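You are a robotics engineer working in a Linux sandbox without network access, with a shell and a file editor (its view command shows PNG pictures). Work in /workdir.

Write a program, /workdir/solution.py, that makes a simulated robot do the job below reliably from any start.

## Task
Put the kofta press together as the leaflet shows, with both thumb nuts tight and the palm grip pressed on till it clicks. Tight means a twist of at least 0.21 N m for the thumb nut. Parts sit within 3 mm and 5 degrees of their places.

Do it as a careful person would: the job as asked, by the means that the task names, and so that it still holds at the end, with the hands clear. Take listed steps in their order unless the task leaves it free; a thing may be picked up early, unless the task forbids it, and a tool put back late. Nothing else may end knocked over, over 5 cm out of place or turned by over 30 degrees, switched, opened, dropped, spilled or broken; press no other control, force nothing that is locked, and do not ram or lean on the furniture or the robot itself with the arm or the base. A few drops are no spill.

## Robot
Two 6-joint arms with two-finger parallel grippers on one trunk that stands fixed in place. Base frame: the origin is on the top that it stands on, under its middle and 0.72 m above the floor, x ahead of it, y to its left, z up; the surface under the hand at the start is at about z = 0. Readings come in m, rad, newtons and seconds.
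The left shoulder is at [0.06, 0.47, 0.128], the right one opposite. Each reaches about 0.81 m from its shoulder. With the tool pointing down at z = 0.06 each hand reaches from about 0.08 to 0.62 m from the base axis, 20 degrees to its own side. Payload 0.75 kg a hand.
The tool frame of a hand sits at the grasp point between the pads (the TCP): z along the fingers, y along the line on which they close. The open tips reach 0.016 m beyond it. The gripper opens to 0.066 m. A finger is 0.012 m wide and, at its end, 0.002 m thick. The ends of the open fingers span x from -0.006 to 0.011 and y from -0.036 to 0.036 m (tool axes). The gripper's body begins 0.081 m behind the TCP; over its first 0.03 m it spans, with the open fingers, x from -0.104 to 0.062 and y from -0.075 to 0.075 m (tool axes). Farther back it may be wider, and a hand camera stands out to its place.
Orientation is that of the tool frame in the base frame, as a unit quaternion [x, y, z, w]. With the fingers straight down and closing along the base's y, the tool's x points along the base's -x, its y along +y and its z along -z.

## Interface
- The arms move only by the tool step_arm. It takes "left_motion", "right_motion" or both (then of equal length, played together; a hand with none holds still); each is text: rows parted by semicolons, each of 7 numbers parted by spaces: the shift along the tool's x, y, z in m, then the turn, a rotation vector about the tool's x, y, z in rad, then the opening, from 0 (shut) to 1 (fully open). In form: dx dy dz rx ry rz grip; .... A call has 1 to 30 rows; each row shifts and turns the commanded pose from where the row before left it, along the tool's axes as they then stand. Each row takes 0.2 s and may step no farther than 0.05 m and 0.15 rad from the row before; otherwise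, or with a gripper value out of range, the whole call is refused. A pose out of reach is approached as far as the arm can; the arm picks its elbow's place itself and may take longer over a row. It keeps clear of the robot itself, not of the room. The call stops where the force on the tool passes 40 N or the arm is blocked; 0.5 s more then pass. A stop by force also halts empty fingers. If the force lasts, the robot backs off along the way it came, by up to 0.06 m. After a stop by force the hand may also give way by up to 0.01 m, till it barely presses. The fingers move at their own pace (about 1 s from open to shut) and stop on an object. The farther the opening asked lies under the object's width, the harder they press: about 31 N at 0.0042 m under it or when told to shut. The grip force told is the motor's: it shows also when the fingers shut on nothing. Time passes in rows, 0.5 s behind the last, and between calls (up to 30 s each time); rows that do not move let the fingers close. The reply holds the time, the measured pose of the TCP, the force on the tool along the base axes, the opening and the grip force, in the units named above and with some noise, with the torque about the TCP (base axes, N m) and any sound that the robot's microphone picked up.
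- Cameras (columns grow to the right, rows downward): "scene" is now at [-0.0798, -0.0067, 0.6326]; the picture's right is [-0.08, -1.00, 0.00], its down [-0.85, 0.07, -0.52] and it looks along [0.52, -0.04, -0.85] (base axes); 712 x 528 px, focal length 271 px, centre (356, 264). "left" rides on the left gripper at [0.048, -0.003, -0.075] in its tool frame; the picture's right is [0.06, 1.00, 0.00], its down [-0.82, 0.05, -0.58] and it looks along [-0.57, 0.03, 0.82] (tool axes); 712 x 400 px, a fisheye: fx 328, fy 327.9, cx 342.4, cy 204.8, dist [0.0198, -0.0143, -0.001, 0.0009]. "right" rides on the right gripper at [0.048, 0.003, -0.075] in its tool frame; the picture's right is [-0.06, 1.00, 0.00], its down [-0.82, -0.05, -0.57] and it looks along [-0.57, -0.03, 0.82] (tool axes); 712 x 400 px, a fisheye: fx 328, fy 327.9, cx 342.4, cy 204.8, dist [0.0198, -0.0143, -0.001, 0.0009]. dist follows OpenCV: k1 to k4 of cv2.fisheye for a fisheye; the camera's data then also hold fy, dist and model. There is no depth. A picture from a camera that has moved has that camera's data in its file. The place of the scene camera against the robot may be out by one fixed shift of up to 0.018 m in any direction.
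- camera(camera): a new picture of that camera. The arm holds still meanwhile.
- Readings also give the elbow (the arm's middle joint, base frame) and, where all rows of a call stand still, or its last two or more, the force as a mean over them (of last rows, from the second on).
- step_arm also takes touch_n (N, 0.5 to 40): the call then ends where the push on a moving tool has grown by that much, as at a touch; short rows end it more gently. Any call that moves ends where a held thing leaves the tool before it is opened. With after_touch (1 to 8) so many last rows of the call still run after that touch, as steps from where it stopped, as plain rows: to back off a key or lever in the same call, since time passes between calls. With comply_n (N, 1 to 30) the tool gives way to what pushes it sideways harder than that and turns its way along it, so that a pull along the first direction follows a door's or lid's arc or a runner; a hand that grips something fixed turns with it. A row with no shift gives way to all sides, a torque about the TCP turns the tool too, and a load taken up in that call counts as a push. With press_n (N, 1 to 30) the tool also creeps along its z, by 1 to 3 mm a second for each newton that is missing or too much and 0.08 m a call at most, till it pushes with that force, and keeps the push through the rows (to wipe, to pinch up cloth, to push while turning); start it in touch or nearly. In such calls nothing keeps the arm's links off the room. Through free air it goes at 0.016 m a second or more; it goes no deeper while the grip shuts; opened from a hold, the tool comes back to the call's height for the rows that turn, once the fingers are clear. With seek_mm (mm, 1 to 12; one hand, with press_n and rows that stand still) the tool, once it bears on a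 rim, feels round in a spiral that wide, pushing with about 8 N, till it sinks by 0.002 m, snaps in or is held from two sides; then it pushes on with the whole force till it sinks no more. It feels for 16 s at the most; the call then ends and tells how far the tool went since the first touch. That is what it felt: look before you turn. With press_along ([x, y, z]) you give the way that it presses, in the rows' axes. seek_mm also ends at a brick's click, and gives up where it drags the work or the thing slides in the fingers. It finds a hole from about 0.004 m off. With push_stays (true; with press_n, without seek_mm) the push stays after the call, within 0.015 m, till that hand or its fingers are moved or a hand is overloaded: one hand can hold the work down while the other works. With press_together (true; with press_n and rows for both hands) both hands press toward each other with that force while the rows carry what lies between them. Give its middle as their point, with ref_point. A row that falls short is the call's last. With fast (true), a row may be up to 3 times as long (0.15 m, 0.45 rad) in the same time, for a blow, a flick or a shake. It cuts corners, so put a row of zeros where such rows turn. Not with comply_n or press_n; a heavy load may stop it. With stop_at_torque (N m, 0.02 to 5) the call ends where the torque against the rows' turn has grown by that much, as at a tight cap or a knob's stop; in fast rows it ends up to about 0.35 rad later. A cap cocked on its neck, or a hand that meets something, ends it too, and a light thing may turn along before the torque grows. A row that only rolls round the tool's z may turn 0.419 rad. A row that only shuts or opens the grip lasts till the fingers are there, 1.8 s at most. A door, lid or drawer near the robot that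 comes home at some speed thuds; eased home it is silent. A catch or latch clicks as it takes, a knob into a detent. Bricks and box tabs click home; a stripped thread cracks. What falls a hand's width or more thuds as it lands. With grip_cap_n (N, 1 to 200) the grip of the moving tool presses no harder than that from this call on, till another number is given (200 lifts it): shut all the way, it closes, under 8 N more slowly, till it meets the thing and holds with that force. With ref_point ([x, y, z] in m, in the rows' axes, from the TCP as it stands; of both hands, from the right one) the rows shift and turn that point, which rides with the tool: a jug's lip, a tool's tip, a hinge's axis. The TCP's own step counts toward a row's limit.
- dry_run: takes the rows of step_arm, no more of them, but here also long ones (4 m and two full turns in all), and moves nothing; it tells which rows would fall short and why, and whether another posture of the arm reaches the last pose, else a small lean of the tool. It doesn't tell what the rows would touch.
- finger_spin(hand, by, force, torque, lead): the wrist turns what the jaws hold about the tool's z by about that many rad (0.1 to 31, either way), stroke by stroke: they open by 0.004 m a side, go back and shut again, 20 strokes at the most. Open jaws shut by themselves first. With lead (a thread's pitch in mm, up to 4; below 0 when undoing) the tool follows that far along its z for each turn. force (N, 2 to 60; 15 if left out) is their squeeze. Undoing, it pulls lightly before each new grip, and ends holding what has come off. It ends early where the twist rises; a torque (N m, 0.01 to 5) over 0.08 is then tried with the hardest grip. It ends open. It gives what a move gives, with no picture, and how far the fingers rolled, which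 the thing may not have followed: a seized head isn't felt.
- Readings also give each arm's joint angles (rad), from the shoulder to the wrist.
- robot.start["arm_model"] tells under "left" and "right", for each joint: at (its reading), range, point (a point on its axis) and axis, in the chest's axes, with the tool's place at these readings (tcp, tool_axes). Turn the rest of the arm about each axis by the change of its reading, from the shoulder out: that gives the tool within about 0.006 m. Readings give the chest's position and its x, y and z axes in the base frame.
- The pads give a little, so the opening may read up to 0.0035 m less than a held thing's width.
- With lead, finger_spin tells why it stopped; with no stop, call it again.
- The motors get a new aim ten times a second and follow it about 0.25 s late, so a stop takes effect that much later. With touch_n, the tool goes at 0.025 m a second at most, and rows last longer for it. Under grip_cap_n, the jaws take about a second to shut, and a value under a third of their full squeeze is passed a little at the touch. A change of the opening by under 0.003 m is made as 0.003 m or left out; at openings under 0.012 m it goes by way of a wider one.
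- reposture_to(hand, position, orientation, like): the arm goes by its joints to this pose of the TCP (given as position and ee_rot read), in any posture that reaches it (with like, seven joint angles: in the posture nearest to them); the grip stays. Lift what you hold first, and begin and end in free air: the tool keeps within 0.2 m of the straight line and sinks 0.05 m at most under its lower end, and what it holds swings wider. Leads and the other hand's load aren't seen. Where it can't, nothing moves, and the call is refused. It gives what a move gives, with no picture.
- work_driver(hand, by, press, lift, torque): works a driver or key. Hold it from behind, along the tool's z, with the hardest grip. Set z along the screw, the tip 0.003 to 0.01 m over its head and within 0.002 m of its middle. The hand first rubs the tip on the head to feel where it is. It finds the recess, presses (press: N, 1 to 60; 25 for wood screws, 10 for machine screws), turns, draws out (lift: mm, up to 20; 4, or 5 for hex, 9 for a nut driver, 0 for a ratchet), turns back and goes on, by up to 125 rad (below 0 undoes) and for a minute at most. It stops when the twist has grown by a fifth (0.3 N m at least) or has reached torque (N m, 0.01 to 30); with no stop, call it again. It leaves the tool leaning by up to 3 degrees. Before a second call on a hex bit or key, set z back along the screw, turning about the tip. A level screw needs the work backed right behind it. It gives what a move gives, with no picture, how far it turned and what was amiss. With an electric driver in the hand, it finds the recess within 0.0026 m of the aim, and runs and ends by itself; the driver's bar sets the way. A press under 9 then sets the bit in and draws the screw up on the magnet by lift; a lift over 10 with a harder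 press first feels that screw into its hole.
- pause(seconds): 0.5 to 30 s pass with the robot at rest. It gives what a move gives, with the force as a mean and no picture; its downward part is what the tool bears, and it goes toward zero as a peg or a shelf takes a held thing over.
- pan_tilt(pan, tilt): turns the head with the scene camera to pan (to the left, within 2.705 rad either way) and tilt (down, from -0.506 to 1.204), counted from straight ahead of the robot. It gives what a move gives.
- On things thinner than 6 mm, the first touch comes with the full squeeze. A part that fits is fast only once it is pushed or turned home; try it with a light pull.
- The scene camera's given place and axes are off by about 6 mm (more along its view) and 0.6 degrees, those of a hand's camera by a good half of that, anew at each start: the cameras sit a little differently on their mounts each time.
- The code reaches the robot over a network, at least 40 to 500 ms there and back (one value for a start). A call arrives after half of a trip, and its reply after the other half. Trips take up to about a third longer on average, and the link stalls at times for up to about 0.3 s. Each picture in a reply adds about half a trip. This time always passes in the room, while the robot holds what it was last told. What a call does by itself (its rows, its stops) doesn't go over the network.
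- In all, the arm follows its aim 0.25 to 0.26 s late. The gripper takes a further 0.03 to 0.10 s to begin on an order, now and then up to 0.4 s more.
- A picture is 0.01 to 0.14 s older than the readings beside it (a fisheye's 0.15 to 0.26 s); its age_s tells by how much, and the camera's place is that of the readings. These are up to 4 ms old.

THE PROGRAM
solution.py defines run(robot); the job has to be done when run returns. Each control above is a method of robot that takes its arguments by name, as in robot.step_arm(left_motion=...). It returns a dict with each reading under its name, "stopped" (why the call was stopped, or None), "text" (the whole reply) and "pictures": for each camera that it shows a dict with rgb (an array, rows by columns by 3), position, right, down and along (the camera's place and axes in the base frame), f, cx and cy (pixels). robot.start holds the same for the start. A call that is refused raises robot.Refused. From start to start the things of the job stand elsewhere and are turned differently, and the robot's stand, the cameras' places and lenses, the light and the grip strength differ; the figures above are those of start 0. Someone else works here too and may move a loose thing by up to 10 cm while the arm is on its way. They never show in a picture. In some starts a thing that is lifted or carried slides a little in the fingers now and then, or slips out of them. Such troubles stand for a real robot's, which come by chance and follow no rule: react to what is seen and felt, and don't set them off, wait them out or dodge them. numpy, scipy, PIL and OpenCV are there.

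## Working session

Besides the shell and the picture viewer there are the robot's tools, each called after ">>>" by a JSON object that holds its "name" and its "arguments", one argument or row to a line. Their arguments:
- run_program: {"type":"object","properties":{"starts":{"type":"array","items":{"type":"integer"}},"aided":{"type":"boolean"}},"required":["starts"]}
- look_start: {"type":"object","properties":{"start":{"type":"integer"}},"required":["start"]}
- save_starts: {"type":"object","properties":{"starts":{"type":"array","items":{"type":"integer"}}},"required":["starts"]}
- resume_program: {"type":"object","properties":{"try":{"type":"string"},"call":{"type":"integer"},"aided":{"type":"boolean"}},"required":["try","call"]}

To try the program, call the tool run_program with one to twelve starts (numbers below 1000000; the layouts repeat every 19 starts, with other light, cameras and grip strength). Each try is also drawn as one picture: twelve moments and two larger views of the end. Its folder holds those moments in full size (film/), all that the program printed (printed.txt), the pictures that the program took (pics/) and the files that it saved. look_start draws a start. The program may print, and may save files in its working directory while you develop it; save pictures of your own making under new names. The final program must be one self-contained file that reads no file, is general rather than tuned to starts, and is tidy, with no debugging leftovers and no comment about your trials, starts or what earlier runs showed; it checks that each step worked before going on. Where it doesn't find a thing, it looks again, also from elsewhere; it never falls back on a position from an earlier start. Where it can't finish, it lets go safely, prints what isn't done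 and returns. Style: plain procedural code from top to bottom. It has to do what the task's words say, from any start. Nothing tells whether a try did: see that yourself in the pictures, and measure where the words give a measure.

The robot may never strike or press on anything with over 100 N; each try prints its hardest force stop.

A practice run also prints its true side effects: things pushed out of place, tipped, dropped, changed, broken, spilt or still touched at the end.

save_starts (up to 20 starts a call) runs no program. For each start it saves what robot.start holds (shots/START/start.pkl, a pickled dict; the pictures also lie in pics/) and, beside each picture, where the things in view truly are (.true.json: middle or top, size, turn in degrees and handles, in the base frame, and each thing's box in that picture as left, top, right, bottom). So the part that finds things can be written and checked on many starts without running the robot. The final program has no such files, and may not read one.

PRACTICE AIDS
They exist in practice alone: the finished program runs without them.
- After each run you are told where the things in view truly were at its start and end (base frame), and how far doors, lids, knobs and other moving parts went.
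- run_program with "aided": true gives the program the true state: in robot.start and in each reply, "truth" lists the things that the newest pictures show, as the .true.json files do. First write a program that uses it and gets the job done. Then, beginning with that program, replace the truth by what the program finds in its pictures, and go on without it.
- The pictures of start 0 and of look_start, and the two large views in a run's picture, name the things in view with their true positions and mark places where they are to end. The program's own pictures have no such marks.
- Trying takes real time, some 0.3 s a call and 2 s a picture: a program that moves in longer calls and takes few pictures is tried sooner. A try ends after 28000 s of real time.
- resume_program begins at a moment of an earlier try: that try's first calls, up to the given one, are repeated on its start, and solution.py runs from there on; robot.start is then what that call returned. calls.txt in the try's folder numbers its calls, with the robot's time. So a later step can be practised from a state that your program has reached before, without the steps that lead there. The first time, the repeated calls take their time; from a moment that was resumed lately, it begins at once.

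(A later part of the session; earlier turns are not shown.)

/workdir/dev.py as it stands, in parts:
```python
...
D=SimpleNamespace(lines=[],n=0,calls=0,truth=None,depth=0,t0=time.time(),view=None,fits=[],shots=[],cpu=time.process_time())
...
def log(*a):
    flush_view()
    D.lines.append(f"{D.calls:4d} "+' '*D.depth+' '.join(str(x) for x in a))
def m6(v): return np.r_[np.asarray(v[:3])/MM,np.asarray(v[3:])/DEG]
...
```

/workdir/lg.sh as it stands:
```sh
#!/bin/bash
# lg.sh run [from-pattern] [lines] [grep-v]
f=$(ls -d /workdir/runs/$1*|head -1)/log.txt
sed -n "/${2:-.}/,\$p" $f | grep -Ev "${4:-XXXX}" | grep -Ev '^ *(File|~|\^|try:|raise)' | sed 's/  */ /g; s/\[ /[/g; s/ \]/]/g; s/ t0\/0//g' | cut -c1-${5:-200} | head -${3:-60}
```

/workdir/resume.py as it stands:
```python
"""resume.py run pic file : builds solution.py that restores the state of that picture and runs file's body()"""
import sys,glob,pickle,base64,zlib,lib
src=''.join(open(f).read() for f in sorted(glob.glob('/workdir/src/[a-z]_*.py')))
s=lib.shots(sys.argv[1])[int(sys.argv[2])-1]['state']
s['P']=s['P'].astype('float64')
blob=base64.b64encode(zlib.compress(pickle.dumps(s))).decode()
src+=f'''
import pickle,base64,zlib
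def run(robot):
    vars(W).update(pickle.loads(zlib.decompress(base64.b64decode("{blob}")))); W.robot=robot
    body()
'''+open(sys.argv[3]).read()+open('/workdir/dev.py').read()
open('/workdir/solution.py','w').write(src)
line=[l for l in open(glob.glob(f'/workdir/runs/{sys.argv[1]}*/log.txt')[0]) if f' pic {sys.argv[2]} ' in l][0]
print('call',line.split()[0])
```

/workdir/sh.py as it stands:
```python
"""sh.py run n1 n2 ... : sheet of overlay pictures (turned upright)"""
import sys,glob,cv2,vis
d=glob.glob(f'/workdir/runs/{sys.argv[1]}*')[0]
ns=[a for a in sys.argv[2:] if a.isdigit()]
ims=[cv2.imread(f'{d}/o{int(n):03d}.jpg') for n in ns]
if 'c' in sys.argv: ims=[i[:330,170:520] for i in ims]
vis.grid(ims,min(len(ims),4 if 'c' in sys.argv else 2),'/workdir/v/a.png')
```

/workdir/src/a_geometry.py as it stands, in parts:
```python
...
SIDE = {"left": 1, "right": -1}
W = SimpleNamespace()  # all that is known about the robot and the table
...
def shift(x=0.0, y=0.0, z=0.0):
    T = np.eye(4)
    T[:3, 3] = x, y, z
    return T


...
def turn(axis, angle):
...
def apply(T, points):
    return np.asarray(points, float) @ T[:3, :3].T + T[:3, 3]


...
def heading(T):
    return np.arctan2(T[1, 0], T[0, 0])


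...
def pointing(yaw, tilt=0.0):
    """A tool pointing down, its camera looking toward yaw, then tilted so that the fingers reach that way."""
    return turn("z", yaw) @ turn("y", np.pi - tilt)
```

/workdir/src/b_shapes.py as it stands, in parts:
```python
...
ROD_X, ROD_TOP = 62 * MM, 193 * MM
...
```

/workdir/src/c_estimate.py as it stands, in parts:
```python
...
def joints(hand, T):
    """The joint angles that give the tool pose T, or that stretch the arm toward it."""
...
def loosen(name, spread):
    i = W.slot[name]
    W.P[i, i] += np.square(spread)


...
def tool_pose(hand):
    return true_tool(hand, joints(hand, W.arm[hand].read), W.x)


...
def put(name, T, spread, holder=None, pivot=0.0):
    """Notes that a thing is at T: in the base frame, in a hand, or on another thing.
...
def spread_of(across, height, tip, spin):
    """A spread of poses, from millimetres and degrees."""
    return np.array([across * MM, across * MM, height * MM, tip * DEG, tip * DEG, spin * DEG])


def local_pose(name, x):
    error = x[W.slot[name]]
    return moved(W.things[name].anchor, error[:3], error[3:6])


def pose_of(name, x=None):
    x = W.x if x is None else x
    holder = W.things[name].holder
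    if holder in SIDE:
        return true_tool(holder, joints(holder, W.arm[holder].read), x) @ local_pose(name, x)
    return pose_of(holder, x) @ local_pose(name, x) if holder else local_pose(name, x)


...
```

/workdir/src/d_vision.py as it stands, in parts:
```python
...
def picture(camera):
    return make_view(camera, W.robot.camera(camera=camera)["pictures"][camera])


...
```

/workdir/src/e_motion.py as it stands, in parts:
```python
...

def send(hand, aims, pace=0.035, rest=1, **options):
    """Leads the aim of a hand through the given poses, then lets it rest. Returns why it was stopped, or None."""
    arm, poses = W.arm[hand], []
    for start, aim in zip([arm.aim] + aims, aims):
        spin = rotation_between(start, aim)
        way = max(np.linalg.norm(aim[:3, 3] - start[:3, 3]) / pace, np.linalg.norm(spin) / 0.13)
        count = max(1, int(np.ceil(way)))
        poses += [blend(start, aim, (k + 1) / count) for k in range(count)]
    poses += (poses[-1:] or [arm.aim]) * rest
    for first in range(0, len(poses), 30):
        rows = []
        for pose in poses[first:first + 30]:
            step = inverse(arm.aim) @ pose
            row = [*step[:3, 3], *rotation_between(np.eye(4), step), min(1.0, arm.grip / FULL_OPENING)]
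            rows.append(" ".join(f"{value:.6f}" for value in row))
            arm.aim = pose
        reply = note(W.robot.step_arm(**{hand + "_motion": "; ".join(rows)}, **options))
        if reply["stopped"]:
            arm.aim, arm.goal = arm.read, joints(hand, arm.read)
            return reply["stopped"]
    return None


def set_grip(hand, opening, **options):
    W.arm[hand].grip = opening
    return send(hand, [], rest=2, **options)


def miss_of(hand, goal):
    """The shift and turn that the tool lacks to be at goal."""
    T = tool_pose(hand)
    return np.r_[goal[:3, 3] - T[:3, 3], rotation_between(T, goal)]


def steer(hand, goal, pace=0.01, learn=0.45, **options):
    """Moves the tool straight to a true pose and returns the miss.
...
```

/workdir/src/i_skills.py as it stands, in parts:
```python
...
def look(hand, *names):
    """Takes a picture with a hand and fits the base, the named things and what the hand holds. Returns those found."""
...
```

```bash
cd /workdir && ./lg.sh 013_start15 "^ 484" 60 "steer z=[0-9]{1,2}\.|name" 260 | sed "s/{'stopped.*'pictures': {}}//" | cut -c1-170; grep -n "finger_spin" runs/013_start15/calls.txt | cut -c1-200; ./lg.sh 013_start15 "PICK piston" 50 | grep push | cut -c1-130
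```

```text
 484 >> finger_spin the jaws are shut, and hold nothing ['fingers rolled: 0.0', 'strokes: 0', 'stopped: the jaws are shut, and hold nothing']
 484 the jaws are shut, and hold nothing {'stopped': 'the jaws are shut, and hold nothing', 'clock': 1081.7, 'chest position': [0.0001, -0.0001, 0.1279], 'chest axes': [[
 485 pic 118 left 
 486 pic 119 left base:0.63 e[0 -1 0]; nut 2:0.84 e[-1 -1 11] t1/0 L[-1.9 -0.3 -0.6 0. 0. 0.]; nut 2:0.84 e[-2 0 8] t4/0 L[-2.6 -0.2 2.3 -0.2 2.6 0.1];
 488 grip 46 -> 46.0 0.0N
 489 steer z=242.6 miss [0.4 -0. 1. -0.2 0. 0.4] trim [-1 -8 6 0 -11 2] Fz -4.5
 490 pic 120 left base:0.60 e[0 -1 0]; nut 2:0.78 e[-1 0 -1] t1/0 L[0.3 0.9 4.9 -0. -0.7 -0.];
 491 steer z=249.6 miss [0.1 0.3 0.5 0.3 0.1 0.1] trim [-1 -8 6 0 -11 2] Fz -3.8
 491 PICK grip left tilt 30 q=[1.4 0.8 1. 0.1 0.8 -0.1] cpu 116 real 1737
 493 travel left [179. -148.6 57.7] tilt 30 miss [0.7 -0.2 3.1]
 494 pic 121 left grip:0.68 e[0 2 -1];
 497 pic 122 left grip:0.73 e[0 2 -1];
 501 grip 0 -> 36.9 33.0N
 503 pic 123 left grip:0.69 e[0 0 -1] t1/1 L[-0.3 -0.1 0.6 0.1 0.1 -0.2]; grip:0.68 e[0 0 -1] t1/1 L[-0.4 -0.1 0.8 0.1 0. -0.2];
 503 SET_DOWN left
 505 travel left [296.4 23.4 257.3] tilt 30 miss [1. 1.1 3.2]
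 506 pic 124 left base:0.79 e[0 -1 0]; grip:0.77 e[-2 1 -2] t1/0 L[-0.2 -0.3 0.7 0.3 0.3 -0.8]; grip:0.76 e[-2 1 -2] t1/0 L[-0.2 -0.4 0.8 0.8 0.7 -1.];
 507 steer z=249.4 miss [0.5 0.8 0.2 -0.1 -0.2 0.2] trim [-4 -8 -1 2 -5 -2] Fz 2.4
 508 steer z=245.4 miss [0.2 -0.3 0.5 -0.3 0. 0.1] trim [-4 -8 0 4 -7 -2] Fz 1.2
 509 pic 125 left base:0.64 e[0 -1 0]; grip:0.75 e[-1 2 -2] t1/1 L[-0.1 -0.2 0.5 0.2 0.5 -0.6]; grip:0.75 e[-1 2 -2] t1/1 L[-0. -0.3 0.5 0.5 1. -0.7];
 510 steer z=243.3 miss [0.5 0.4 -0.6 0.3 -0.1 0.1] trim [-4 -7 -2 1 -5 -1] Fz 1.5
 511 pic 126 left base:0.56 e[0 -1 0]; grip:0.78 e[-2 2 -2] t0/1 L[-0.1 -0.3 0.6 0.3 0.5 -0.7]; grip:0.75 e[-2 2 -2] t1/1 L[-0.1 -0.4 0.6 0.6 0.9 -0.8];
 512 steer z=235.3 miss [-0.1 -1.1 -0.5 0.1 -0.2 -0.1] trim [-4 -7 -2 1 -5 -1] Fz 1.6
 513 steer z=229.9 miss [-0.8 -0.5 -2.9 0.3 0.1 -0.2] trim [-4 -7 -2 1 -5 -1] Fz 3.1
 513 push 7.452792776341454 [-0.8 -0.5 -2.9 0.3 0.1 -0.2] [-0.3 -0.2 -1.8 0.1 0.1 0.] [1.4 -2.3 3.1]
 514 steer z=225.0 miss [-0.6 -0.9 -1.5 0.2 0.1 -0.] trim [-4 -7 -2 1 -5 -1] Fz 0.8
 514 push 1.2090103022926562 [-0.3 -0.7 0.2 0. 0.1 -0.] [-0.5 -0.5 -1.6 0.1 0.1 0.] [-0.9 1.7 0.8]
 515 steer z=218.9 miss [-1.3 -0.7 -6.5 0.6 0.3 -0.4] trim [-4 -7 -2 1 -5 -1] Fz 9.7
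 515 push 0.08137076003291062 [-0.9 -0.3 -4.9 0.4 0.2 -0.4] [-0.8 -0.6 -4.5 0.3 0.2 0.] [-1.5 3.7 9.7]
 516 steer z=214.9 miss [-1.5 -0.6 -10.6 0.9 0.4 -0.3] trim [-4 -7 -2 1 -5 -1] Fz 12.0
 516 push 0.1921439889658802 [-0.7 0. -6.1 0.6 0.3 -0.3] [-1.1 -0.6 -8.2 0.5 0.3 0.] [-1.5 3.4 12.]
 517 steer z=211.3 miss [-1.7 -0.8 -14. 1.6 0.9 -0.3] trim [-4 -7 -2 1 -5 -1] Fz 13.3
 517 push 0.012612654371550389 [-0.6 -0.2 -5.8 1.1 0.7 -0.3] [-1.3 -0.7 -11.7 1. 0.5 0.] [-2. 3.5 13.3]
 518 steer z=207.6 miss [-1.8 -0.8 -17.6 2. 1.1 -0.2] trim [-4 -7 -2 1 -5 -1] Fz 12.8
 518 push -0.035472266347726794 [-0.4 -0.1 -6. 1. 0.6 -0.2] [-1.5 -0.7 -15.3 1.4 0.8 0.] [-2.9 6.8 12.8]
 519 steer z=204.0 miss [-2.1 -0.9 -21.1 2.3 1.4 -0.3] trim [-4 -7 -2 1 -5 -1] Fz 13.8
 519 push -0.1846832578806714 [-0.6 -0.2 -5.9 0.9 0.6 -0.3] [-1.7 -0.8 -18.8 1.7 1. 0.] [-3.3 8.1 13.8]
 520 >> step_arm None ['heard: snap']
 520 steer z=200.4 miss [-2.1 -1. -23.8 2.7 1.5 -0.3] trim [-4 -7 -2 1 -5 -1] Fz 16.2
 520 push -1.117872642446463 [-0.3 -0.2 -5.1 1. 0.5 -0.3] [-1.9 -0.9 -21.8 2.1 1.2 0.] [-3.3 8.6 16.2]
 521 steer z=196.4 miss [-2.7 -0.6 -25.9 2.9 1.8 -0.3] trim [-4 -7 -2 1 -5 -1] Fz 18.1
 521 push -3.0683869126427816 [-0.8 0.2 -4. 0.7 0.6 -0.3] [-2.2 -0.8 -24.2 2.4 1.4 0.] [-3.2 6.8 18.1]
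 522 steer z=192.0 miss [-3.1 0.1 -27.8 3.1 1.8 -0.4] trim [-4 -7 -2 1 -5 -1] Fz 20.0
 522 push -5.468465632023914 [-0.9 0.9 -3.6 0.7 0.3 -0.4] [-2.6 -0.4 -25. 2.7 1.6 0.] [-1.4 4.8 20.]
 523 steer z=188.9 miss [-3.9 0.7 -29.7 3.4 2. -0.4] trim [-4 -7 -2 1 -5 -1] Fz 20.4
 523 push -6.793877358969412 [-1.3 1.1 -4.7 0.6 0.4 -0.4] [-3.1 0. -25. 3. 1.7 0.] [-1.9 4.8 20.4]
 524 steer z=187.5 miss [-4.4 1.2 -30.8 3.6 2.1 -0.3] trim [-4 -7 -2 1 -5 -1] Fz 20.5
 524 push -6.977207923807925 [-1.3 1.2 -5.8 0.6 0.4 -0.3] [-3.6 0.5 -25. 3.2 1.9 0.] [-0.9 2.1 20.5]
 525 steer z=187.4 miss [-4.5 0.8 -30.8 3.5 2.1 -0.3] trim [-4 -7 -2 1 -5 -1] Fz 16.1
 525 push -7.162937436480292 [-0.9 0.3 -5.8 0.3 0.2 -0.3] [-4. 0.6 -25. 3.3 2. 0.] [-1.5 6.6 16.1]
 526 pic 127 left base:0.63 e[0 -1 0]; grip:0.48 e[0 0 -3] t1/1 L[-2.7 0.3 -2.6 -0.1 0.1 0.4]; grip:0.77 e[-1 2 -1] t1/1 L[-1.5 -0.4 -5.5 1. 1.5 -1.4];
 528 grip 54 -> 54.1 0.0N
 529 steer z=248.0 miss [0.7 -0.9 -0.1 -0.1 -0.1 0.] trim [-4 -6 -3 1 -5 0] Fz -2.1
 530 pic 128 left base:0.61 e[0 -1 0]; grip:0.71 e[-1 2 -1] t1/0 L[1.5 0.7 -0.6 -0.4 -0.5 -0.];
 531 steer z=250.0 miss [0.3 -0.8 -1.3 -0.1 -0.1 -0.] trim [-4 -6 -3 1 -5 0] Fz -2.4
 533 travel left [270. 560. 340.] tilt 10 miss [1.6 0.1 -1.3]
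 533 END cpu 122.072377363 real 1876.0996444225311
412:412 788.1 s finger_spin
414:414 850.5 s finger_spin
416:416 907.9 s finger_spin
482:482 1077.7 s finger_spin
484:484 1081.7 s finger_spin
 273 push 71.68603065502043 [-0. -0.2 0.2 -0.1 -0. -0.1] [-0. -0.1 0. -0. -0. 0.] [4.2 7.8 2.8]
 274 push 66.69563770784445 [0.4 0. -1. -0.1 -0. 0.] [0.1 -0.1 -0.6 -0. -0. 0.] [3. 7.6 2.1]
 275 push 58.698295830360074 [0.4 0.8 2. 0. -0.1 0.2] [0.3 0.2 0. -0. -0.1 0.] [0.4 1.1 -2.8]
 276 push 53.98709542107126 [0.3 -0.1 -1.3 -0.1 -0.1 0.1] [0.4 0.2 -0.8 -0.1 -0.1 0.] [3.2 3.9 1.9]
 277 push 48.456917575329406 [-0.2 0. -0.5 -0.1 -0.1 -0.1] [0.3 0.2 -1.1 -0.1 -0.1 0.] [2.6 3.9 1.7]
 278 push 42.823248878064796 [-0.7 0.6 -0.4 -0.1 -0. 0.4] [0. 0.5 -1.3 -0.1 -0.2 0.] [2.4 3.8 1.7]
 279 push 38.22502666083783 [-0.6 0.5 -1.4 0. 0.1 0.2] [-0.2 0.7 -2.1 -0.1 -0.1 0.] [0.2 0.4 0.8]
 280 push 32.641547304285744 [-0.2 0.5 -0.4 0.1 0.1 0.1] [-0.3 0.9 -2.4 -0.1 -0.1 0.] [0.6 2.6 1.2]
 281 push 28.264043592645 [-0.2 0.1 -1.6 -0.1 0.2 0.2] [-0.4 0.9 -3.3 -0.2 -0. 0.] [0.9 0.4 2.2]
 282 push 22.151994394374235 [-0.1 -0.2 0.1 -0.3 0.3 0.1] [-0.4 0.8 -3.3 -0.3 0.1 0.] [1.1 0.3 2.1]
 283 push 17.10487373108297 [-0.1 -0.4 -1. -0.1 -0. 0.3] [-0.5 0.7 -3.8 -0.3 0.1 0.] [0.4 -0.3 2.]
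 284 push 10.512280466873037 [-0. 0.1 0.6 0. -0. 0.2] [-0.5 0.7 -3.5 -0.3 0.1 0.] [0.6 0.6 1.6]
 285 push 4.473688392012693 [0.1 -0.2 0. -0.1 -0.1 0.1] [-0.4 0.6 -3.5 -0.3 0.1 0.] [0.2 1.1 1.3]
```

```bash
cd /workdir && python sh.py 013_start15 96 97 99 101 116 117 118 119 c
```

```text
(no output)
```

View /workdir/v/a.png

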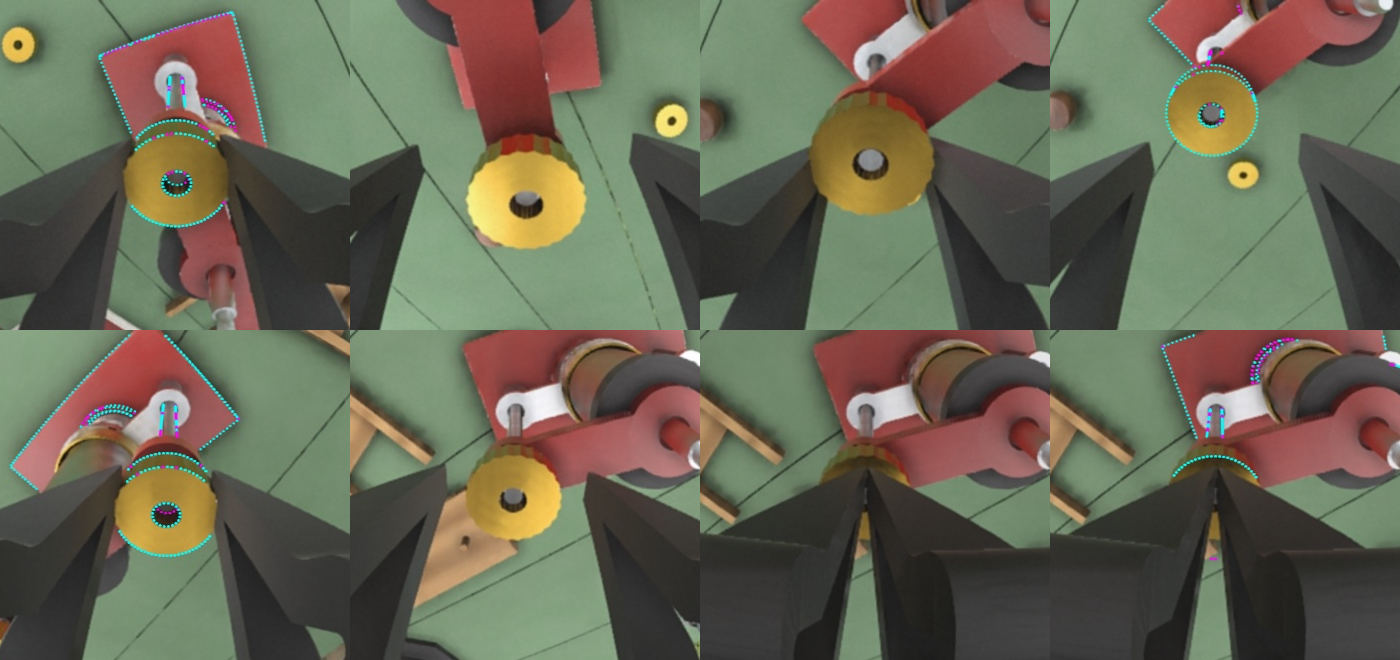

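```bash
cd /workdir && ./lg.sh 013_start4 "tow" 200 "steer|pic|grip [0-9]|travel" 150 | head -32; ./lg.sh 013_start4 "PICK barrel" 200 "push" 190 | grep -E "pic|PICK|seek|>>|TROU" | sed 's/; [a-z 2]*:0.[0-9]* [^;]*;$//' | tail -32;  ./lg.sh 013_start16 "PICK nozzle" 12 "steer" 190
```

```text
 28 tow 0.062 7 right ['nozzle'] [348.8 118.4] 7.7784264164858525
 28 PICK nozzle left tilt 0 q=[1.1 0.3 1.9 0. 1. 0.] cpu 11 real 89
 40 SET_DOWN left
 55 tow 0.062 7 right [] [348.7 118.6] 7.709945413658681
 55 DRAG right
 68 drag 0 [-8.3 8.4 1.2 0.3 -0.2 0.9] [-3.6 2.8 0.6 0.2 -0.1 0.5] [-11.3 -15.7 5.1] 0.0077
 69 drag 4 [-11.2 9.3 1.3 0.3 -0.1 1.4] [-8.7 6. 1.3 0.3 -0.1 1.2] [-9.5 -14.4 2.8] 0.0077
 70 drag 6 [-12.5 10.3 1.4 0.3 -0. 1.3] [-14.4 9.8 2. 0.5 -0.1 1.8] [-6.2 -13.2 1.7] 0.0077
 71 drag 7 [-12.8 10.9 1.5 0.3 -0. 1.3] [-20.2 13.9 2.7 0.6 -0.2 2.5] [2.7 -8.6 -0.3] 0.0077
 72 drag 7 [-13.2 9.9 1.5 0.1 0.5 1.3] [-26.2 17.4 3.5 0.7 0.1 3.1] [6.3 -4.1 -4.3] 0.0077
 73 drag 8 [-13.5 10.5 1.4 0.2 0.4 1.4] [-32.4 21.3 4.2 0.8 0.3 3.8] [1. -10.8 -2.4] 0.0077
 74 drag 8 [-13.7 10.7 1.3 0.2 0.2 1.6] [-38.7 25.3 4.8 0.9 0.4 4.7] [6. -5.7 -3.4] 0.0077
 75 drag 8 [-5.7 5. 0.8 -0. 0.4 0.1] [-41. 26.4 5.2 0.8 0.6 4.7] [4.7 -5.9 -6.9] 0.0079
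 76 drag 17 [-7. 6.7 0.9 0.1 0. 0.4] [-43.9 28.4 5.7 0.9 0.6 4.9] [-1.4 -12.3 0.7] 0.0077
 77 drag 23 [-9.4 7.1 1.4 0.1 0.2 0.6] [-48.1 30.5 6.3 1. 0.7 5.2] [1.2 -11.2 -0.6] 0.0077
 78 drag 28 [-10.7 9.3 1.2 -0. 0.5 0.8] [-50. 33.8 6.9 0.9 0.9 5.6] [2.3 -12.6 -0.5] 0.0077
 79 drag 30 [-6.4 1.8 0.8 -0.1 0.5 -0.] [-50. 33.3 7.3 0.9 1.2 5.6] [2.7 -11.6 -2.] 0.0054
 80 drag 41 [-4.1 0.9 1.7 0. 0.2 -0.5] [-50. 32.3 8.2 0.9 1.3 5.3] [4.8 -8.7 -3.4] 0.0049
 81 drag 54 [-2.6 -0.8 2.6 0.4 -0.2 -0.2] [-50. 30.5 9.5 1.1 1.2 5.2] [3.1 -9.9 -3.1] 0.0043
 82 drag 68 [-1.3 -0.7 2.9 0.2 0.1 -0.6] [-50. 28.8 10.9 1.2 1.2 4.9] [3.5 -7.2 -5.] 0.0038
 83 drag 84 [-0. -0.8 3.1 0.1 -0.5 0.1] [-49.5 27. 12.4 1.3 0.9 5.] [2.3 -10.2 -3.2] 0.0031
 84 drag 99 [0.6 -0.2 2.2 0.2 -0.2 -0.4] [-48.6 25.5 13.5 1.4 0.8 4.8] [2.2 -7.4 -6.4] 0.0029
 88 PICK cup right tilt 56 q=[0.5 0.9 1. 1.1 0.6 -1.4] cpu 22 real 211
 99 SET_DOWN right
 123 PICK sleeve left tilt 30 q=[1.3 0.3 1.9 -0.6 0.7 1.3] cpu 35 real 292
 138 SET_DOWN left
 168 PICK sleeve 2 left tilt 50 q=[0.7 0.3 2.1 0. 1.7 0.] cpu 45 real 389
 180 SET_DOWN left
 211 PICK cradle left tilt 0 q=[0.4 0.4 1.7 -0. 1. 1.1] cpu 51 real 472
 224 SET_DOWN left
 250 PICK nozzle left tilt 0 q=[1.3 0.1 2. 0. 1. 0.] cpu 60 real 550
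 262 SET_DOWN left
 284 PICK barrel right tilt 50 q=[0.3 0.7 1.2 -0.5 1.9 -0.6] cpu 67 real 630
 289 pic 61 right barrel:0.89 e[0 -1 0];
 292 pic 62 right barrel:0.86 e[0 -1 0];
 298 pic 63 right barrel:0.70 e[1 0 -1] L[0.3 -0.3 0.3 0. 0.4 0.2]
 301 pic 64 right base:0.88 e[0 1 0]; barrel:0.83 e[1 1 0] t1/1 L[0.2 -0.2 0.4 0. 0.5 0.2]
 305 pic 65 right base:0.83 e[0 1 0]; barrel:0.83 e[0 0 0] t0/1 L[0.1 -0.1 0. 0. 0.3 0.1]
 308 pic 66 right base:0.82 e[0 1 0]; barrel:0.82 e[0 1 1] L[0.1 -0.1 0.1 0. 0.3 0.]
 313 pic 67 right base:0.77 e[0 1 0]; barrel:0.84 e[0 0 0] L[0.1 -0.2 -0. 0. 0.2 0.1]
 317 pic 68 right base:0.85 e[0 1 0]
 318 PICK piston right tilt 50 q=[1.1 0.6 1.3 -0.7 1.7 2.2] cpu 75 real 707
 320 pic 69 right piston:0.64 e[0 0 0];
 323 pic 70 right piston:0.63 e[0 0 0];
 329 pic 71 right piston:0.70 e[0 1 0] t1/1 L[-0. -0.5 0.2 0.1 -0.3 -0.3]
 331 pic 72 right base:0.80 e[0 1 0]; piston:0.72 e[0 0 1] t1/1 L[0. -0.3 0.2 0. -0.2 -0.2]
 334 pic 73 right base:0.75 e[0 1 0]; piston:0.72 e[0 1 1] t1/1 L[0. -0.2 0.2 0. -0.3 -0.1]
 336 pic 74 right base:0.69 e[0 1 0]; piston:0.75 e[0 1 1] t1/1 L[0.1 -0.1 0.2 0. -0.3 -0.1]
 357 pic 75 right base:0.70 e[0 1 0]; piston:0.71 e[0 1 0] L[-0. -0.1 0.1 0. -0.3 -0.1]
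 361 pic 76 right base:0.75 e[0 1 0]
 362 PICK guide right tilt 56 q=[0.3 0.8 1.3 0.4 1.9 -2.7] cpu 81 real 823
 365 pic 77 right base:0.79 e[0 1 0]
 368 pic 78 right base:0.77 e[0 1 0]
 374 pic 79 right base:0.79 e[0 1 0]; guide:0.78 e[-1 0 -1] L[-0. -0. -0. 0. -0. -0.1]
 376 pic 80 right base:0.73 e[0 1 0]; guide:0.78 e[1 1 1] t0/1 L[0.1 -0. -0.1 -0. 0. 0.]
 379 pic 81 right base:0.80 e[0 1 0]; guide:0.79 e[0 1 0] t0/1 L[0. -0.1 -0.1 0. 0. -0.]
 381 pic 82 right base:0.80 e[0 1 0]; guide:0.77 e[0 1 0] t0/1 L[0.1 -0.1 -0.1 0. 0.1 -0.]
 389 pic 83 right base:0.71 e[1 1 0]; guide:0.74 e[0 1 0] t2/2 L[0.1 -0. -0.1 -0. 0.1 0.]
 390 >> step_arm None ['the right tool went since the first touch: [-0.0004, 0.0026, -0.0049]']
 391 pic 84 right base:0.71 e[1 1 0]; guide:0.75 e[0 1 0] t2/1 L[0. 0. -0.1 -0. 0.5 0.]
 391 after seek [-0.3 -5.7 -10.8 -1.6 0.3 1.8]
 391 TROUBLE the guide is stuck
 210 PICK nozzle left tilt 40 q=[0.6 0.2 2.1 -0.2 1.5 2.9] cpu 61 real 509
 212 travel right [270. -560. 340.] tilt 10 miss [3.7 3.2 -0.1]
 214 travel left [277.7 358.2 73.7] tilt 40 miss [-1.5 2.2 -0.4]
 215 pic 48 left nozzle:0.88 e[0 -1 0];
 218 pic 49 left nozzle:0.88 e[0 -1 0];
 222 grip 0 -> 58.2 29.8N
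 224 pic 50 left nozzle:0.91 e[0 -1 0] t1/1 L[0.2 0.4 -0.4 -0.1 0.1 0.5]; nozzle:0.91 e[0 -1 0] t1/1 L[0.2 0.4 -0.5 -0.2 0.1 0.4];
 224 SET_DOWN left
 224 TROUBLE no way to set the nozzle down
 224 Traceback (most recent call last):
 set_down(plan[1], places)
<run_path>.Trouble: no way to set the nozzle down
```

```bash
cd /workdir && ./lg.sh 013_start4 "^ 376" 16 "pic" 150; ./lg.sh 013_start4 "PICK piston" 200 | grep push | tail -9 | cut -c1-120;  ./lg.sh 013_start15 "PICK guide" 100 "pic" 110 | sed -n '13,34p'; python sh.py 013_start4 82 83 84 75
```

```text
 377 steer z=243.0 miss [-0.6 0.8 3.7 0.7 0.2 0.2] trim [-6 -4 -11 8 4 -2] Fz 2.1
 378 steer z=239.0 miss [0.2 0.4 1.8 0.4 0.2 -0.] trim [-7 -4 -12 12 4 -3] Fz 0.9
 380 steer z=237.0 miss [0.6 0.2 1. 0. 0.1 -0.2] trim [-7 -3 -14 11 5 1] Fz 1.6
 382 steer z=227.0 miss [0.2 0.4 0.3 -0.1 -0.1 0.] trim [-7 -3 -14 11 5 1] Fz 1.4
 383 steer z=223.0 miss [0.4 0.7 -0. -0. -0.3 0.] trim [-7 -3 -14 11 5 1] Fz 1.4
 384 steer z=219.0 miss [-0.1 0.6 -2.9 -0.3 -0.1 0.1] trim [-7 -3 -14 11 5 1] Fz 1.4
 385 steer z=215.0 miss [-0.8 0.4 -3.9 -0.4 0.1 0.3] trim [-7 -3 -14 11 5 1] Fz 0.6
 386 steer z=211.0 miss [-1. -0.2 -5. -0.5 0.2 0.1] trim [-7 -3 -14 11 5 1] Fz 1.3
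 387 steer z=199.0 miss [-0.8 -0.8 -4.1 -0.7 0.1 0.1] trim [-6 -2 -13 7 6 3] Fz 3.5
 388 steer z=187.0 miss [-0.7 -2.9 -15.6 -2.1 0.2 0.2] trim [-6 0 -10 4 7 5] Fz 10.6
 390 >> step_arm None ['the right tool went since the first touch: [-0.0004, 0.0026, -0.0049]']
 391 after seek [-0.3 -5.7 -10.8 -1.6 0.3 1.8]
 391 TROUBLE the guide is stuck
 391 Traceback (most recent call last):
 set_down(plan[1], places)
<run_path>.Trouble: the guide is stuck
 348 push 1.0804068360400279 [-0.5 -2.5 -5.8 -0.9 0.5 -0.2] [-1.3 -1.8 -5. -0.4 0.2 0.] [0.7 2.3 7.3]
 349 push 0.8599182998835063 [-0. -2.1 -5.8 -1.1 0.7 -0.1] [-1.3 -2.7 -8.5 -0.8 0.5 0.] [0. 2.7 8.7]
 350 push 0.6698592611720684 [-0.3 -1.5 -5.8 -1. 0.8 -0.2] [-1.4 -3.3 -12. -1.3 0.8 0.] [-0.4 0.3 11.]
 351 push 0.6646804947028299 [-0.3 -1.4 -6. -1.1 0.7 -0.1] [-1.5 -3.9 -15.6 -1.7 1.1 0.] [-0.3 1.4 11.]
 352 push 0.6724146108763873 [-0.3 -1.1 -6. -1. 0.6 -0.1] [-1.7 -4.3 -19.2 -2.1 1.4 0.] [-0.3 1.1 11.1]
 353 push 0.8878389414310791 [-0.4 -0.5 -6.2 -0.9 0.5 -0.2] [-1.8 -4.5 -22.9 -2.4 1.6 0.] [-0.7 -1.7 13.]
 354 push 0.9762585812753515 [-0.4 -0.5 -6.1 -0.9 0.4 -0.1] [-2. -4.7 -25. -2.8 1.7 0.] [-0.3 -1.2 14.8]
 355 push 0.9762585812753288 [-0.4 -0.5 -6. -0.9 0.4 -0.1] [-2.2 -4.9 -25. -3.1 1.9 0.] [-2.7 -2.7 12.9]
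 356 push 0.9291196317758251 [-0.5 -0.6 -6. -0.4 0.2 0.1] [-2.4 -5.1 -25. -3.3 2. 0.] [-2.9 -3.1 13.1]
 317 steer z=235.2 miss [-0.2 0. -0.1 -0. -0.2 0.] trim [-1 0 -4 8 -2 -5] Fz -0.3
 319 steer z=233.2 miss [-0.4 0.6 2.4 0.1 -0.2 0.2] trim [0 0 -6 7 -1 -5] Fz 1.7
 320 steer z=232.2 miss [-0.1 0.1 0.2 0.1 0.2 -0.3] trim [0 -1 -6 7 -2 -2] Fz -0.6
 322 steer z=223.2 miss [0.6 0.3 -2. -0.1 0.2 0.2] trim [0 -1 -6 7 -2 -2] Fz 1.4
 323 steer z=219.2 miss [1.5 0.4 -1.4 -0.1 -0. 0.] trim [0 -1 -6 7 -2 -2] Fz 1.2
 324 steer z=215.2 miss [1.3 -0.1 -2.1 -0.2 -0. 0.1] trim [0 -1 -6 7 -2 -2] Fz 1.3
 325 steer z=211.2 miss [1.9 0.2 -2.5 -0.2 0. -0.1] trim [0 -1 -6 7 -2 -2] Fz 2.3
 326 steer z=207.2 miss [0.7 -0.7 -4.2 -0.6 0.1 -0.2] trim [0 -1 -6 7 -2 -2] Fz 3.8
 327 steer z=195.2 miss [-0.5 -1.1 -10.7 -1.4 0.5 0.2] trim [0 3 -4 5 0 -2] Fz 7.6
 329 >> step_arm stopped in row 3 (right hand): it sank and bears again, or is held from two sides; the comman
 330 after seek [-1.3 -2.6 26.5 -0.5 0.2 -0.2]
 331 steer z=168.2 miss [-1. -1.8 -1. -0.5 0. -0.2] trim [0 3 -4 5 0 -2] Fz 0.2
 332 steer z=166.7 miss [-1.1 -1.8 -2.4 -0.5 0.1 -0.2] trim [0 3 -4 5 0 -2] Fz 4.2
 335 grip 66 -> 66.0 0.0N
 336 steer z=199.3 miss [-1.1 -0.5 5.3 0.4 -0.4 0.5] trim [0 -2 -4 7 1 -7] Fz -2.3
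 338 steer z=248.3 miss [1.3 -0.9 3.1 0.4 -0.2 -0.5] trim [0 -2 -4 7 1 -7] Fz -3.7
 338 PICK yoke left tilt 20 q=[0.5 0.2 2. 0. 0.6 -0.] cpu 83 real 771
 340 travel right [270. -560. 340.] tilt 10 miss [1.8 1.4 1.7]
 342 travel left [416.7 255.4 68.] tilt 20 miss [-1.1 0.9 0.7]
 344 steer z=58.7 miss [0. 1.2 0.6 -0. -0.1 0.4] trim [4 -7 3 -3 2 6] Fz 2.2
 345 steer z=52.1 miss [0.6 0.6 0.6 -0. -0.1 0.5] trim [4 -8 3 -6 1 12] Fz 3.1
 347 steer z=48.4 miss [0.9 -0.4 1. -0.1 -0.3 -0.2] trim [4 -9 3 -6 0 11] Fz 0.2
```

View /workdir/v/a.png

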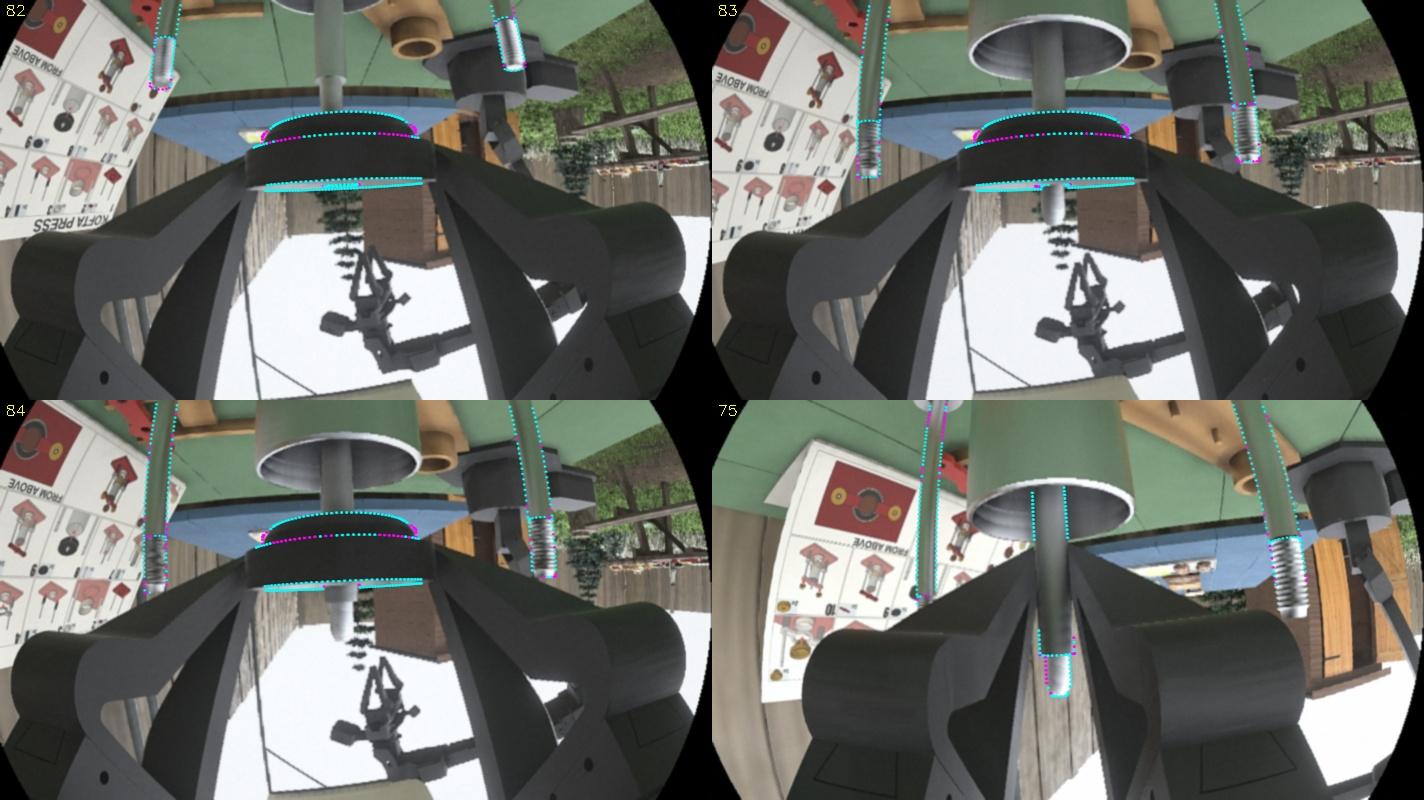

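```bash
cd /workdir && python - <<'E'
p='src/e_motion.py'; s=open(p).read()
s=s.replace('def send(hand, aims, pace=0.035, rest=1, **options):','def send(hand, aims, pace=0.035, swing=0.13, rest=1, **options):').replace('np.linalg.norm(spin) / 0.13)','np.linalg.norm(spin) / swing)')
s=s.replace('''def miss_of(''','''def roll(hand, angle, swing=0.35, **options):
    """Rolls the tool about its own axis, clockwise as the wrist sees it."""
    return send(hand, [W.arm[hand].aim @ turn("z", angle * k / 3) for k in (1, 2, 3)], swing=swing, **options)


def miss_of(''')
open(p,'w').write(s)
E
cat > x1.py <<'E'
def body():
    h='right'; arm=W.arm[h]; s=-SIDE[h]; name='nut'
    def q6(): return s*joints(h,arm.read)[5]
    def tr():
        picture(h); return [(t['foot_top_z'][0],t['yaw'],t['centre'][:2]) for t in D.truth if t['name']=='thumb nut' and t['centre'][2]>0.1]
    def st(): return f"q6 {q6():.3f} aim {s*joints(h,arm.aim)[5]:.3f} tq {W.reply[h+'_torque']} F {arm.force} open {arm.opening} sq {arm.squeeze} t {W.reply['clock']}"
    def at(z): 
        T=tool_pose(h); return shift(*apply(pose_of('base'),[-ROD_X,0,z]))@pointing(heading(T)+np.pi)
    log(st(),tr())
    put(name,shift(-ROD_X,0,0.184),spread_of(0.3,1.5,0.3,1),'base'); arm.held=None
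    for k in range(14):
        stopped=roll(h,2.7-q6(),grip_cap_n=12,stop_at_torque=0.12)
        log('stroke',k,stopped,st(),m6(miss_of(h,at(0.196))),tr())
        if stopped and local_pose(name,W.x)[2,3]<0.179: break
        set_grip(h,0.040); roll(h,-2.7-q6())
        loosen(name,spread_of(0,1,0,0)); look(h,name)
        z=local_pose(name,W.x)[2,3]
        for _ in range(3):
            m=steer(h,at(z+0.0195))
            if np.abs(m[:3]).max()<0.001: break
        set_grip(h,0,grip_cap_n=12); log(st())
    send(h,[],rest=2); log('rest',st())
    set_grip(h,0.040); roll(h,-1-q6()); log('open',st()); set_grip(h,0,grip_cap_n=200); log(st(),tr())
    for k in range(16):
        r=roll(h,0.05 if k<10 else 0.15,rest=2); log(r,st(),tr() if k%3==2 else '')
    set_grip(h,0.040); log(st(),tr())
E
python resume.py 013_start15 96 x1.py
```

```text
call 411
```

>>> {"name": "resume_program", "arguments": {
  "try": "013_start15",
  "call": 411,
  "aided": true
}}

```text
start 15: the program ran to its end; ended at 726 s after 0 calls; force stops 0; side effects: press nut0 is still touched; picture: runs/014_start15/film.png
truly, at the start (base frame, m): press base middle [0.298, 0.022, 0.096], turned 74.0 degrees; drip cup middle [0.506, -0.14, 0.01], turned -5.0 degrees; leg sleeve middle [0.149, 0.153, 0.025], turned 2.0 degrees; leg sleeve middle [0.188, 0.007, 0.025], turned -1.0 degrees; ring cradle middle [0.339, 0.229, 0.02], turned -77.0 degrees; brass nozzle middle [0.125, 0.267, 0.022], turned 27.0 degrees; steel barrel middle [0.123, -0.005, 0.04], turned -72.0 degrees; piston middle [0.396, -0.392, 0.066], turned 71.0 degrees; barrel guide middle [0.229, -0.398, 0.009], turned -49.0 degrees; yoke bar middle [0.427, 0.249, 0.02], turned -77.0 degrees;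 thumb nut middle [0.087, -0.226, 0.007], turned 156.0 degrees; thumb nut middle [0.373, -0.133, 0.007], turned -169.0 degrees; palm grip middle [0.181, -0.168, 0.014], turned -39.0 degrees; wooden rest middle [0.378, 0.238, 0.008], turned -77.0 degrees; drying board middle [0.225, 0.29, 0.022], turned -90.0 degrees; leaflet middle [0.615, 0.334, 0.133], turned -84.0 degrees
truly, at the end (base frame, m): press base middle [0.298, 0.022, 0.096], turned 74.0 degrees; drip cup middle [0.298, 0.021, 0.026], turned -136.0 degrees; leg sleeve middle [0.281, -0.038, 0.041], turned -8.0 degrees; leg sleeve middle [0.315, 0.082, 0.041], turned 51.0 degrees; ring cradle middle [0.298, 0.022, 0.07], turned -106.0 degrees; brass nozzle middle [0.298, 0.022, 0.068], turned -90.0 degrees; steel barrel middle [0.299, 0.023, 0.118], turned -45.0 degrees; piston middle [0.299, 0.022, 0.144], turned 88.0 degrees; barrel guide middle [0.299, 0.022, 0.16], turned 179.0 degrees; yoke bar middle [0.298, 0.022, 0.172], turned -106.0 degrees; thumb nut middle [0.281, -0.038, 0.19], turned 130.0 degrees; thumb nut middle [0.373, -0.133, 0.007], turned -169.0 degrees; palm grip middle [0.181, -0.168, 0.014], turned -39.0 degrees; wooden rest middle [0.378, 0.237, 0.008], turned -77.0 degrees; drying board middle [0.225, 0.29, 0.022], turned -90.0 degrees
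          ^^^^^^^
AttributeError: 'types.SimpleNamespace' object has no attribute 'reply'
```

```bash
cd /workdir; ./lg.sh 014 . 120 "pic [0-9]* right *$|grip [0-9]" 220 | sed 's/base:[^;]*;//; s/trim.*//'
```

```text
 0 Traceback (most recent call last):
 body()
 log(st(),tr())
 def st(): return f"q6 {q6():.3f} aim {s*joints(h,arm.aim)[5]:.3f} tq {W.reply[h+'_torque']} F {arm.force} open {arm.opening} sq {arm.squeeze} t {W.reply['clock']}"
AttributeError: 'types.SimpleNamespace' object has no attribute 'reply'

 0 END cpu 0.583333263 real 942.5257103443146
```

```bash
cd /workdir && sed -i 's/W.robot=robot$/W.robot=robot; W.reply=robot.start/' resume.py && sed -i 's/^    log(st(),tr())$/    send(h,[],rest=1); log(st(),tr())/' x1.py && python resume.py 013_start15 96 x1.py
```

```text
call 411
```

>>> {"name": "resume_program", "arguments": {
  "try": "013_start15",
  "call": 411,
  "aided": true
}}

```text
start 15: the program ran to its end; ended at 909 s after 112 calls; force stops 0; side effects: press nut0 is still touched; picture: runs/015_start15/film.png
truly, at the start (base frame, m): press base middle [0.298, 0.022, 0.096], turned 74.0 degrees; drip cup middle [0.506, -0.14, 0.01], turned -5.0 degrees; leg sleeve middle [0.149, 0.153, 0.025], turned 2.0 degrees; leg sleeve middle [0.188, 0.007, 0.025], turned -1.0 degrees; ring cradle middle [0.339, 0.229, 0.02], turned -77.0 degrees; brass nozzle middle [0.125, 0.267, 0.022], turned 27.0 degrees; steel barrel middle [0.123, -0.005, 0.04], turned -72.0 degrees; piston middle [0.396, -0.392, 0.066], turned 71.0 degrees; barrel guide middle [0.229, -0.398, 0.009], turned -49.0 degrees; yoke bar middle [0.427, 0.249, 0.02], turned -77.0 degrees; thumb nut middle [0.087, -0.226, 0.007], turned 156.0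 degrees; thumb nut middle [0.373, -0.133, 0.007], turned -169.0 degrees; palm grip middle [0.181, -0.168, 0.014], turned -39.0 degrees; wooden rest middle [0.378, 0.238, 0.008], turned -77.0 degrees; drying board middle [0.225, 0.29, 0.022], turned -90.0 degrees; leaflet middle [0.615, 0.334, 0.133], turned -84.0 degrees
truly, at the end (base frame, m): press base middle [0.289, 0.033, 0.096], turned 65.0 degrees; drip cup middle [0.289, 0.032, 0.026], turned -145.0 degrees; leg sleeve middle [0.264, -0.024, 0.041], turned -17.0 degrees; leg sleeve middle [0.315, 0.089, 0.041], turned 42.0 degrees; ring cradle middle [0.289, 0.032, 0.07], turned -115.0 degrees; brass nozzle middle [0.289, 0.033, 0.068], turned -99.0 degrees; steel barrel middle [0.29, 0.034, 0.118], turned -54.0 degrees; piston middle [0.29, 0.033, 0.144], turned 77.0 degrees; barrel guide middle [0.29, 0.033, 0.16], turned 171.0 degrees; yoke bar middle [0.289, 0.032, 0.175], turned -115.0 degrees; thumb nut middle [0.263, -0.024, 0.179], turned 165.0 degrees; thumb nut middle [0.373, -0.133, 0.007], turned -169.0 degrees; palm grip middle [0.181, -0.168, 0.014], turned -39.0 degrees; wooden rest middle [0.378, 0.237, 0.008], turned -77.0 degrees; drying board middle [0.225, 0.29, 0.022], turned -90.0 degrees
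```

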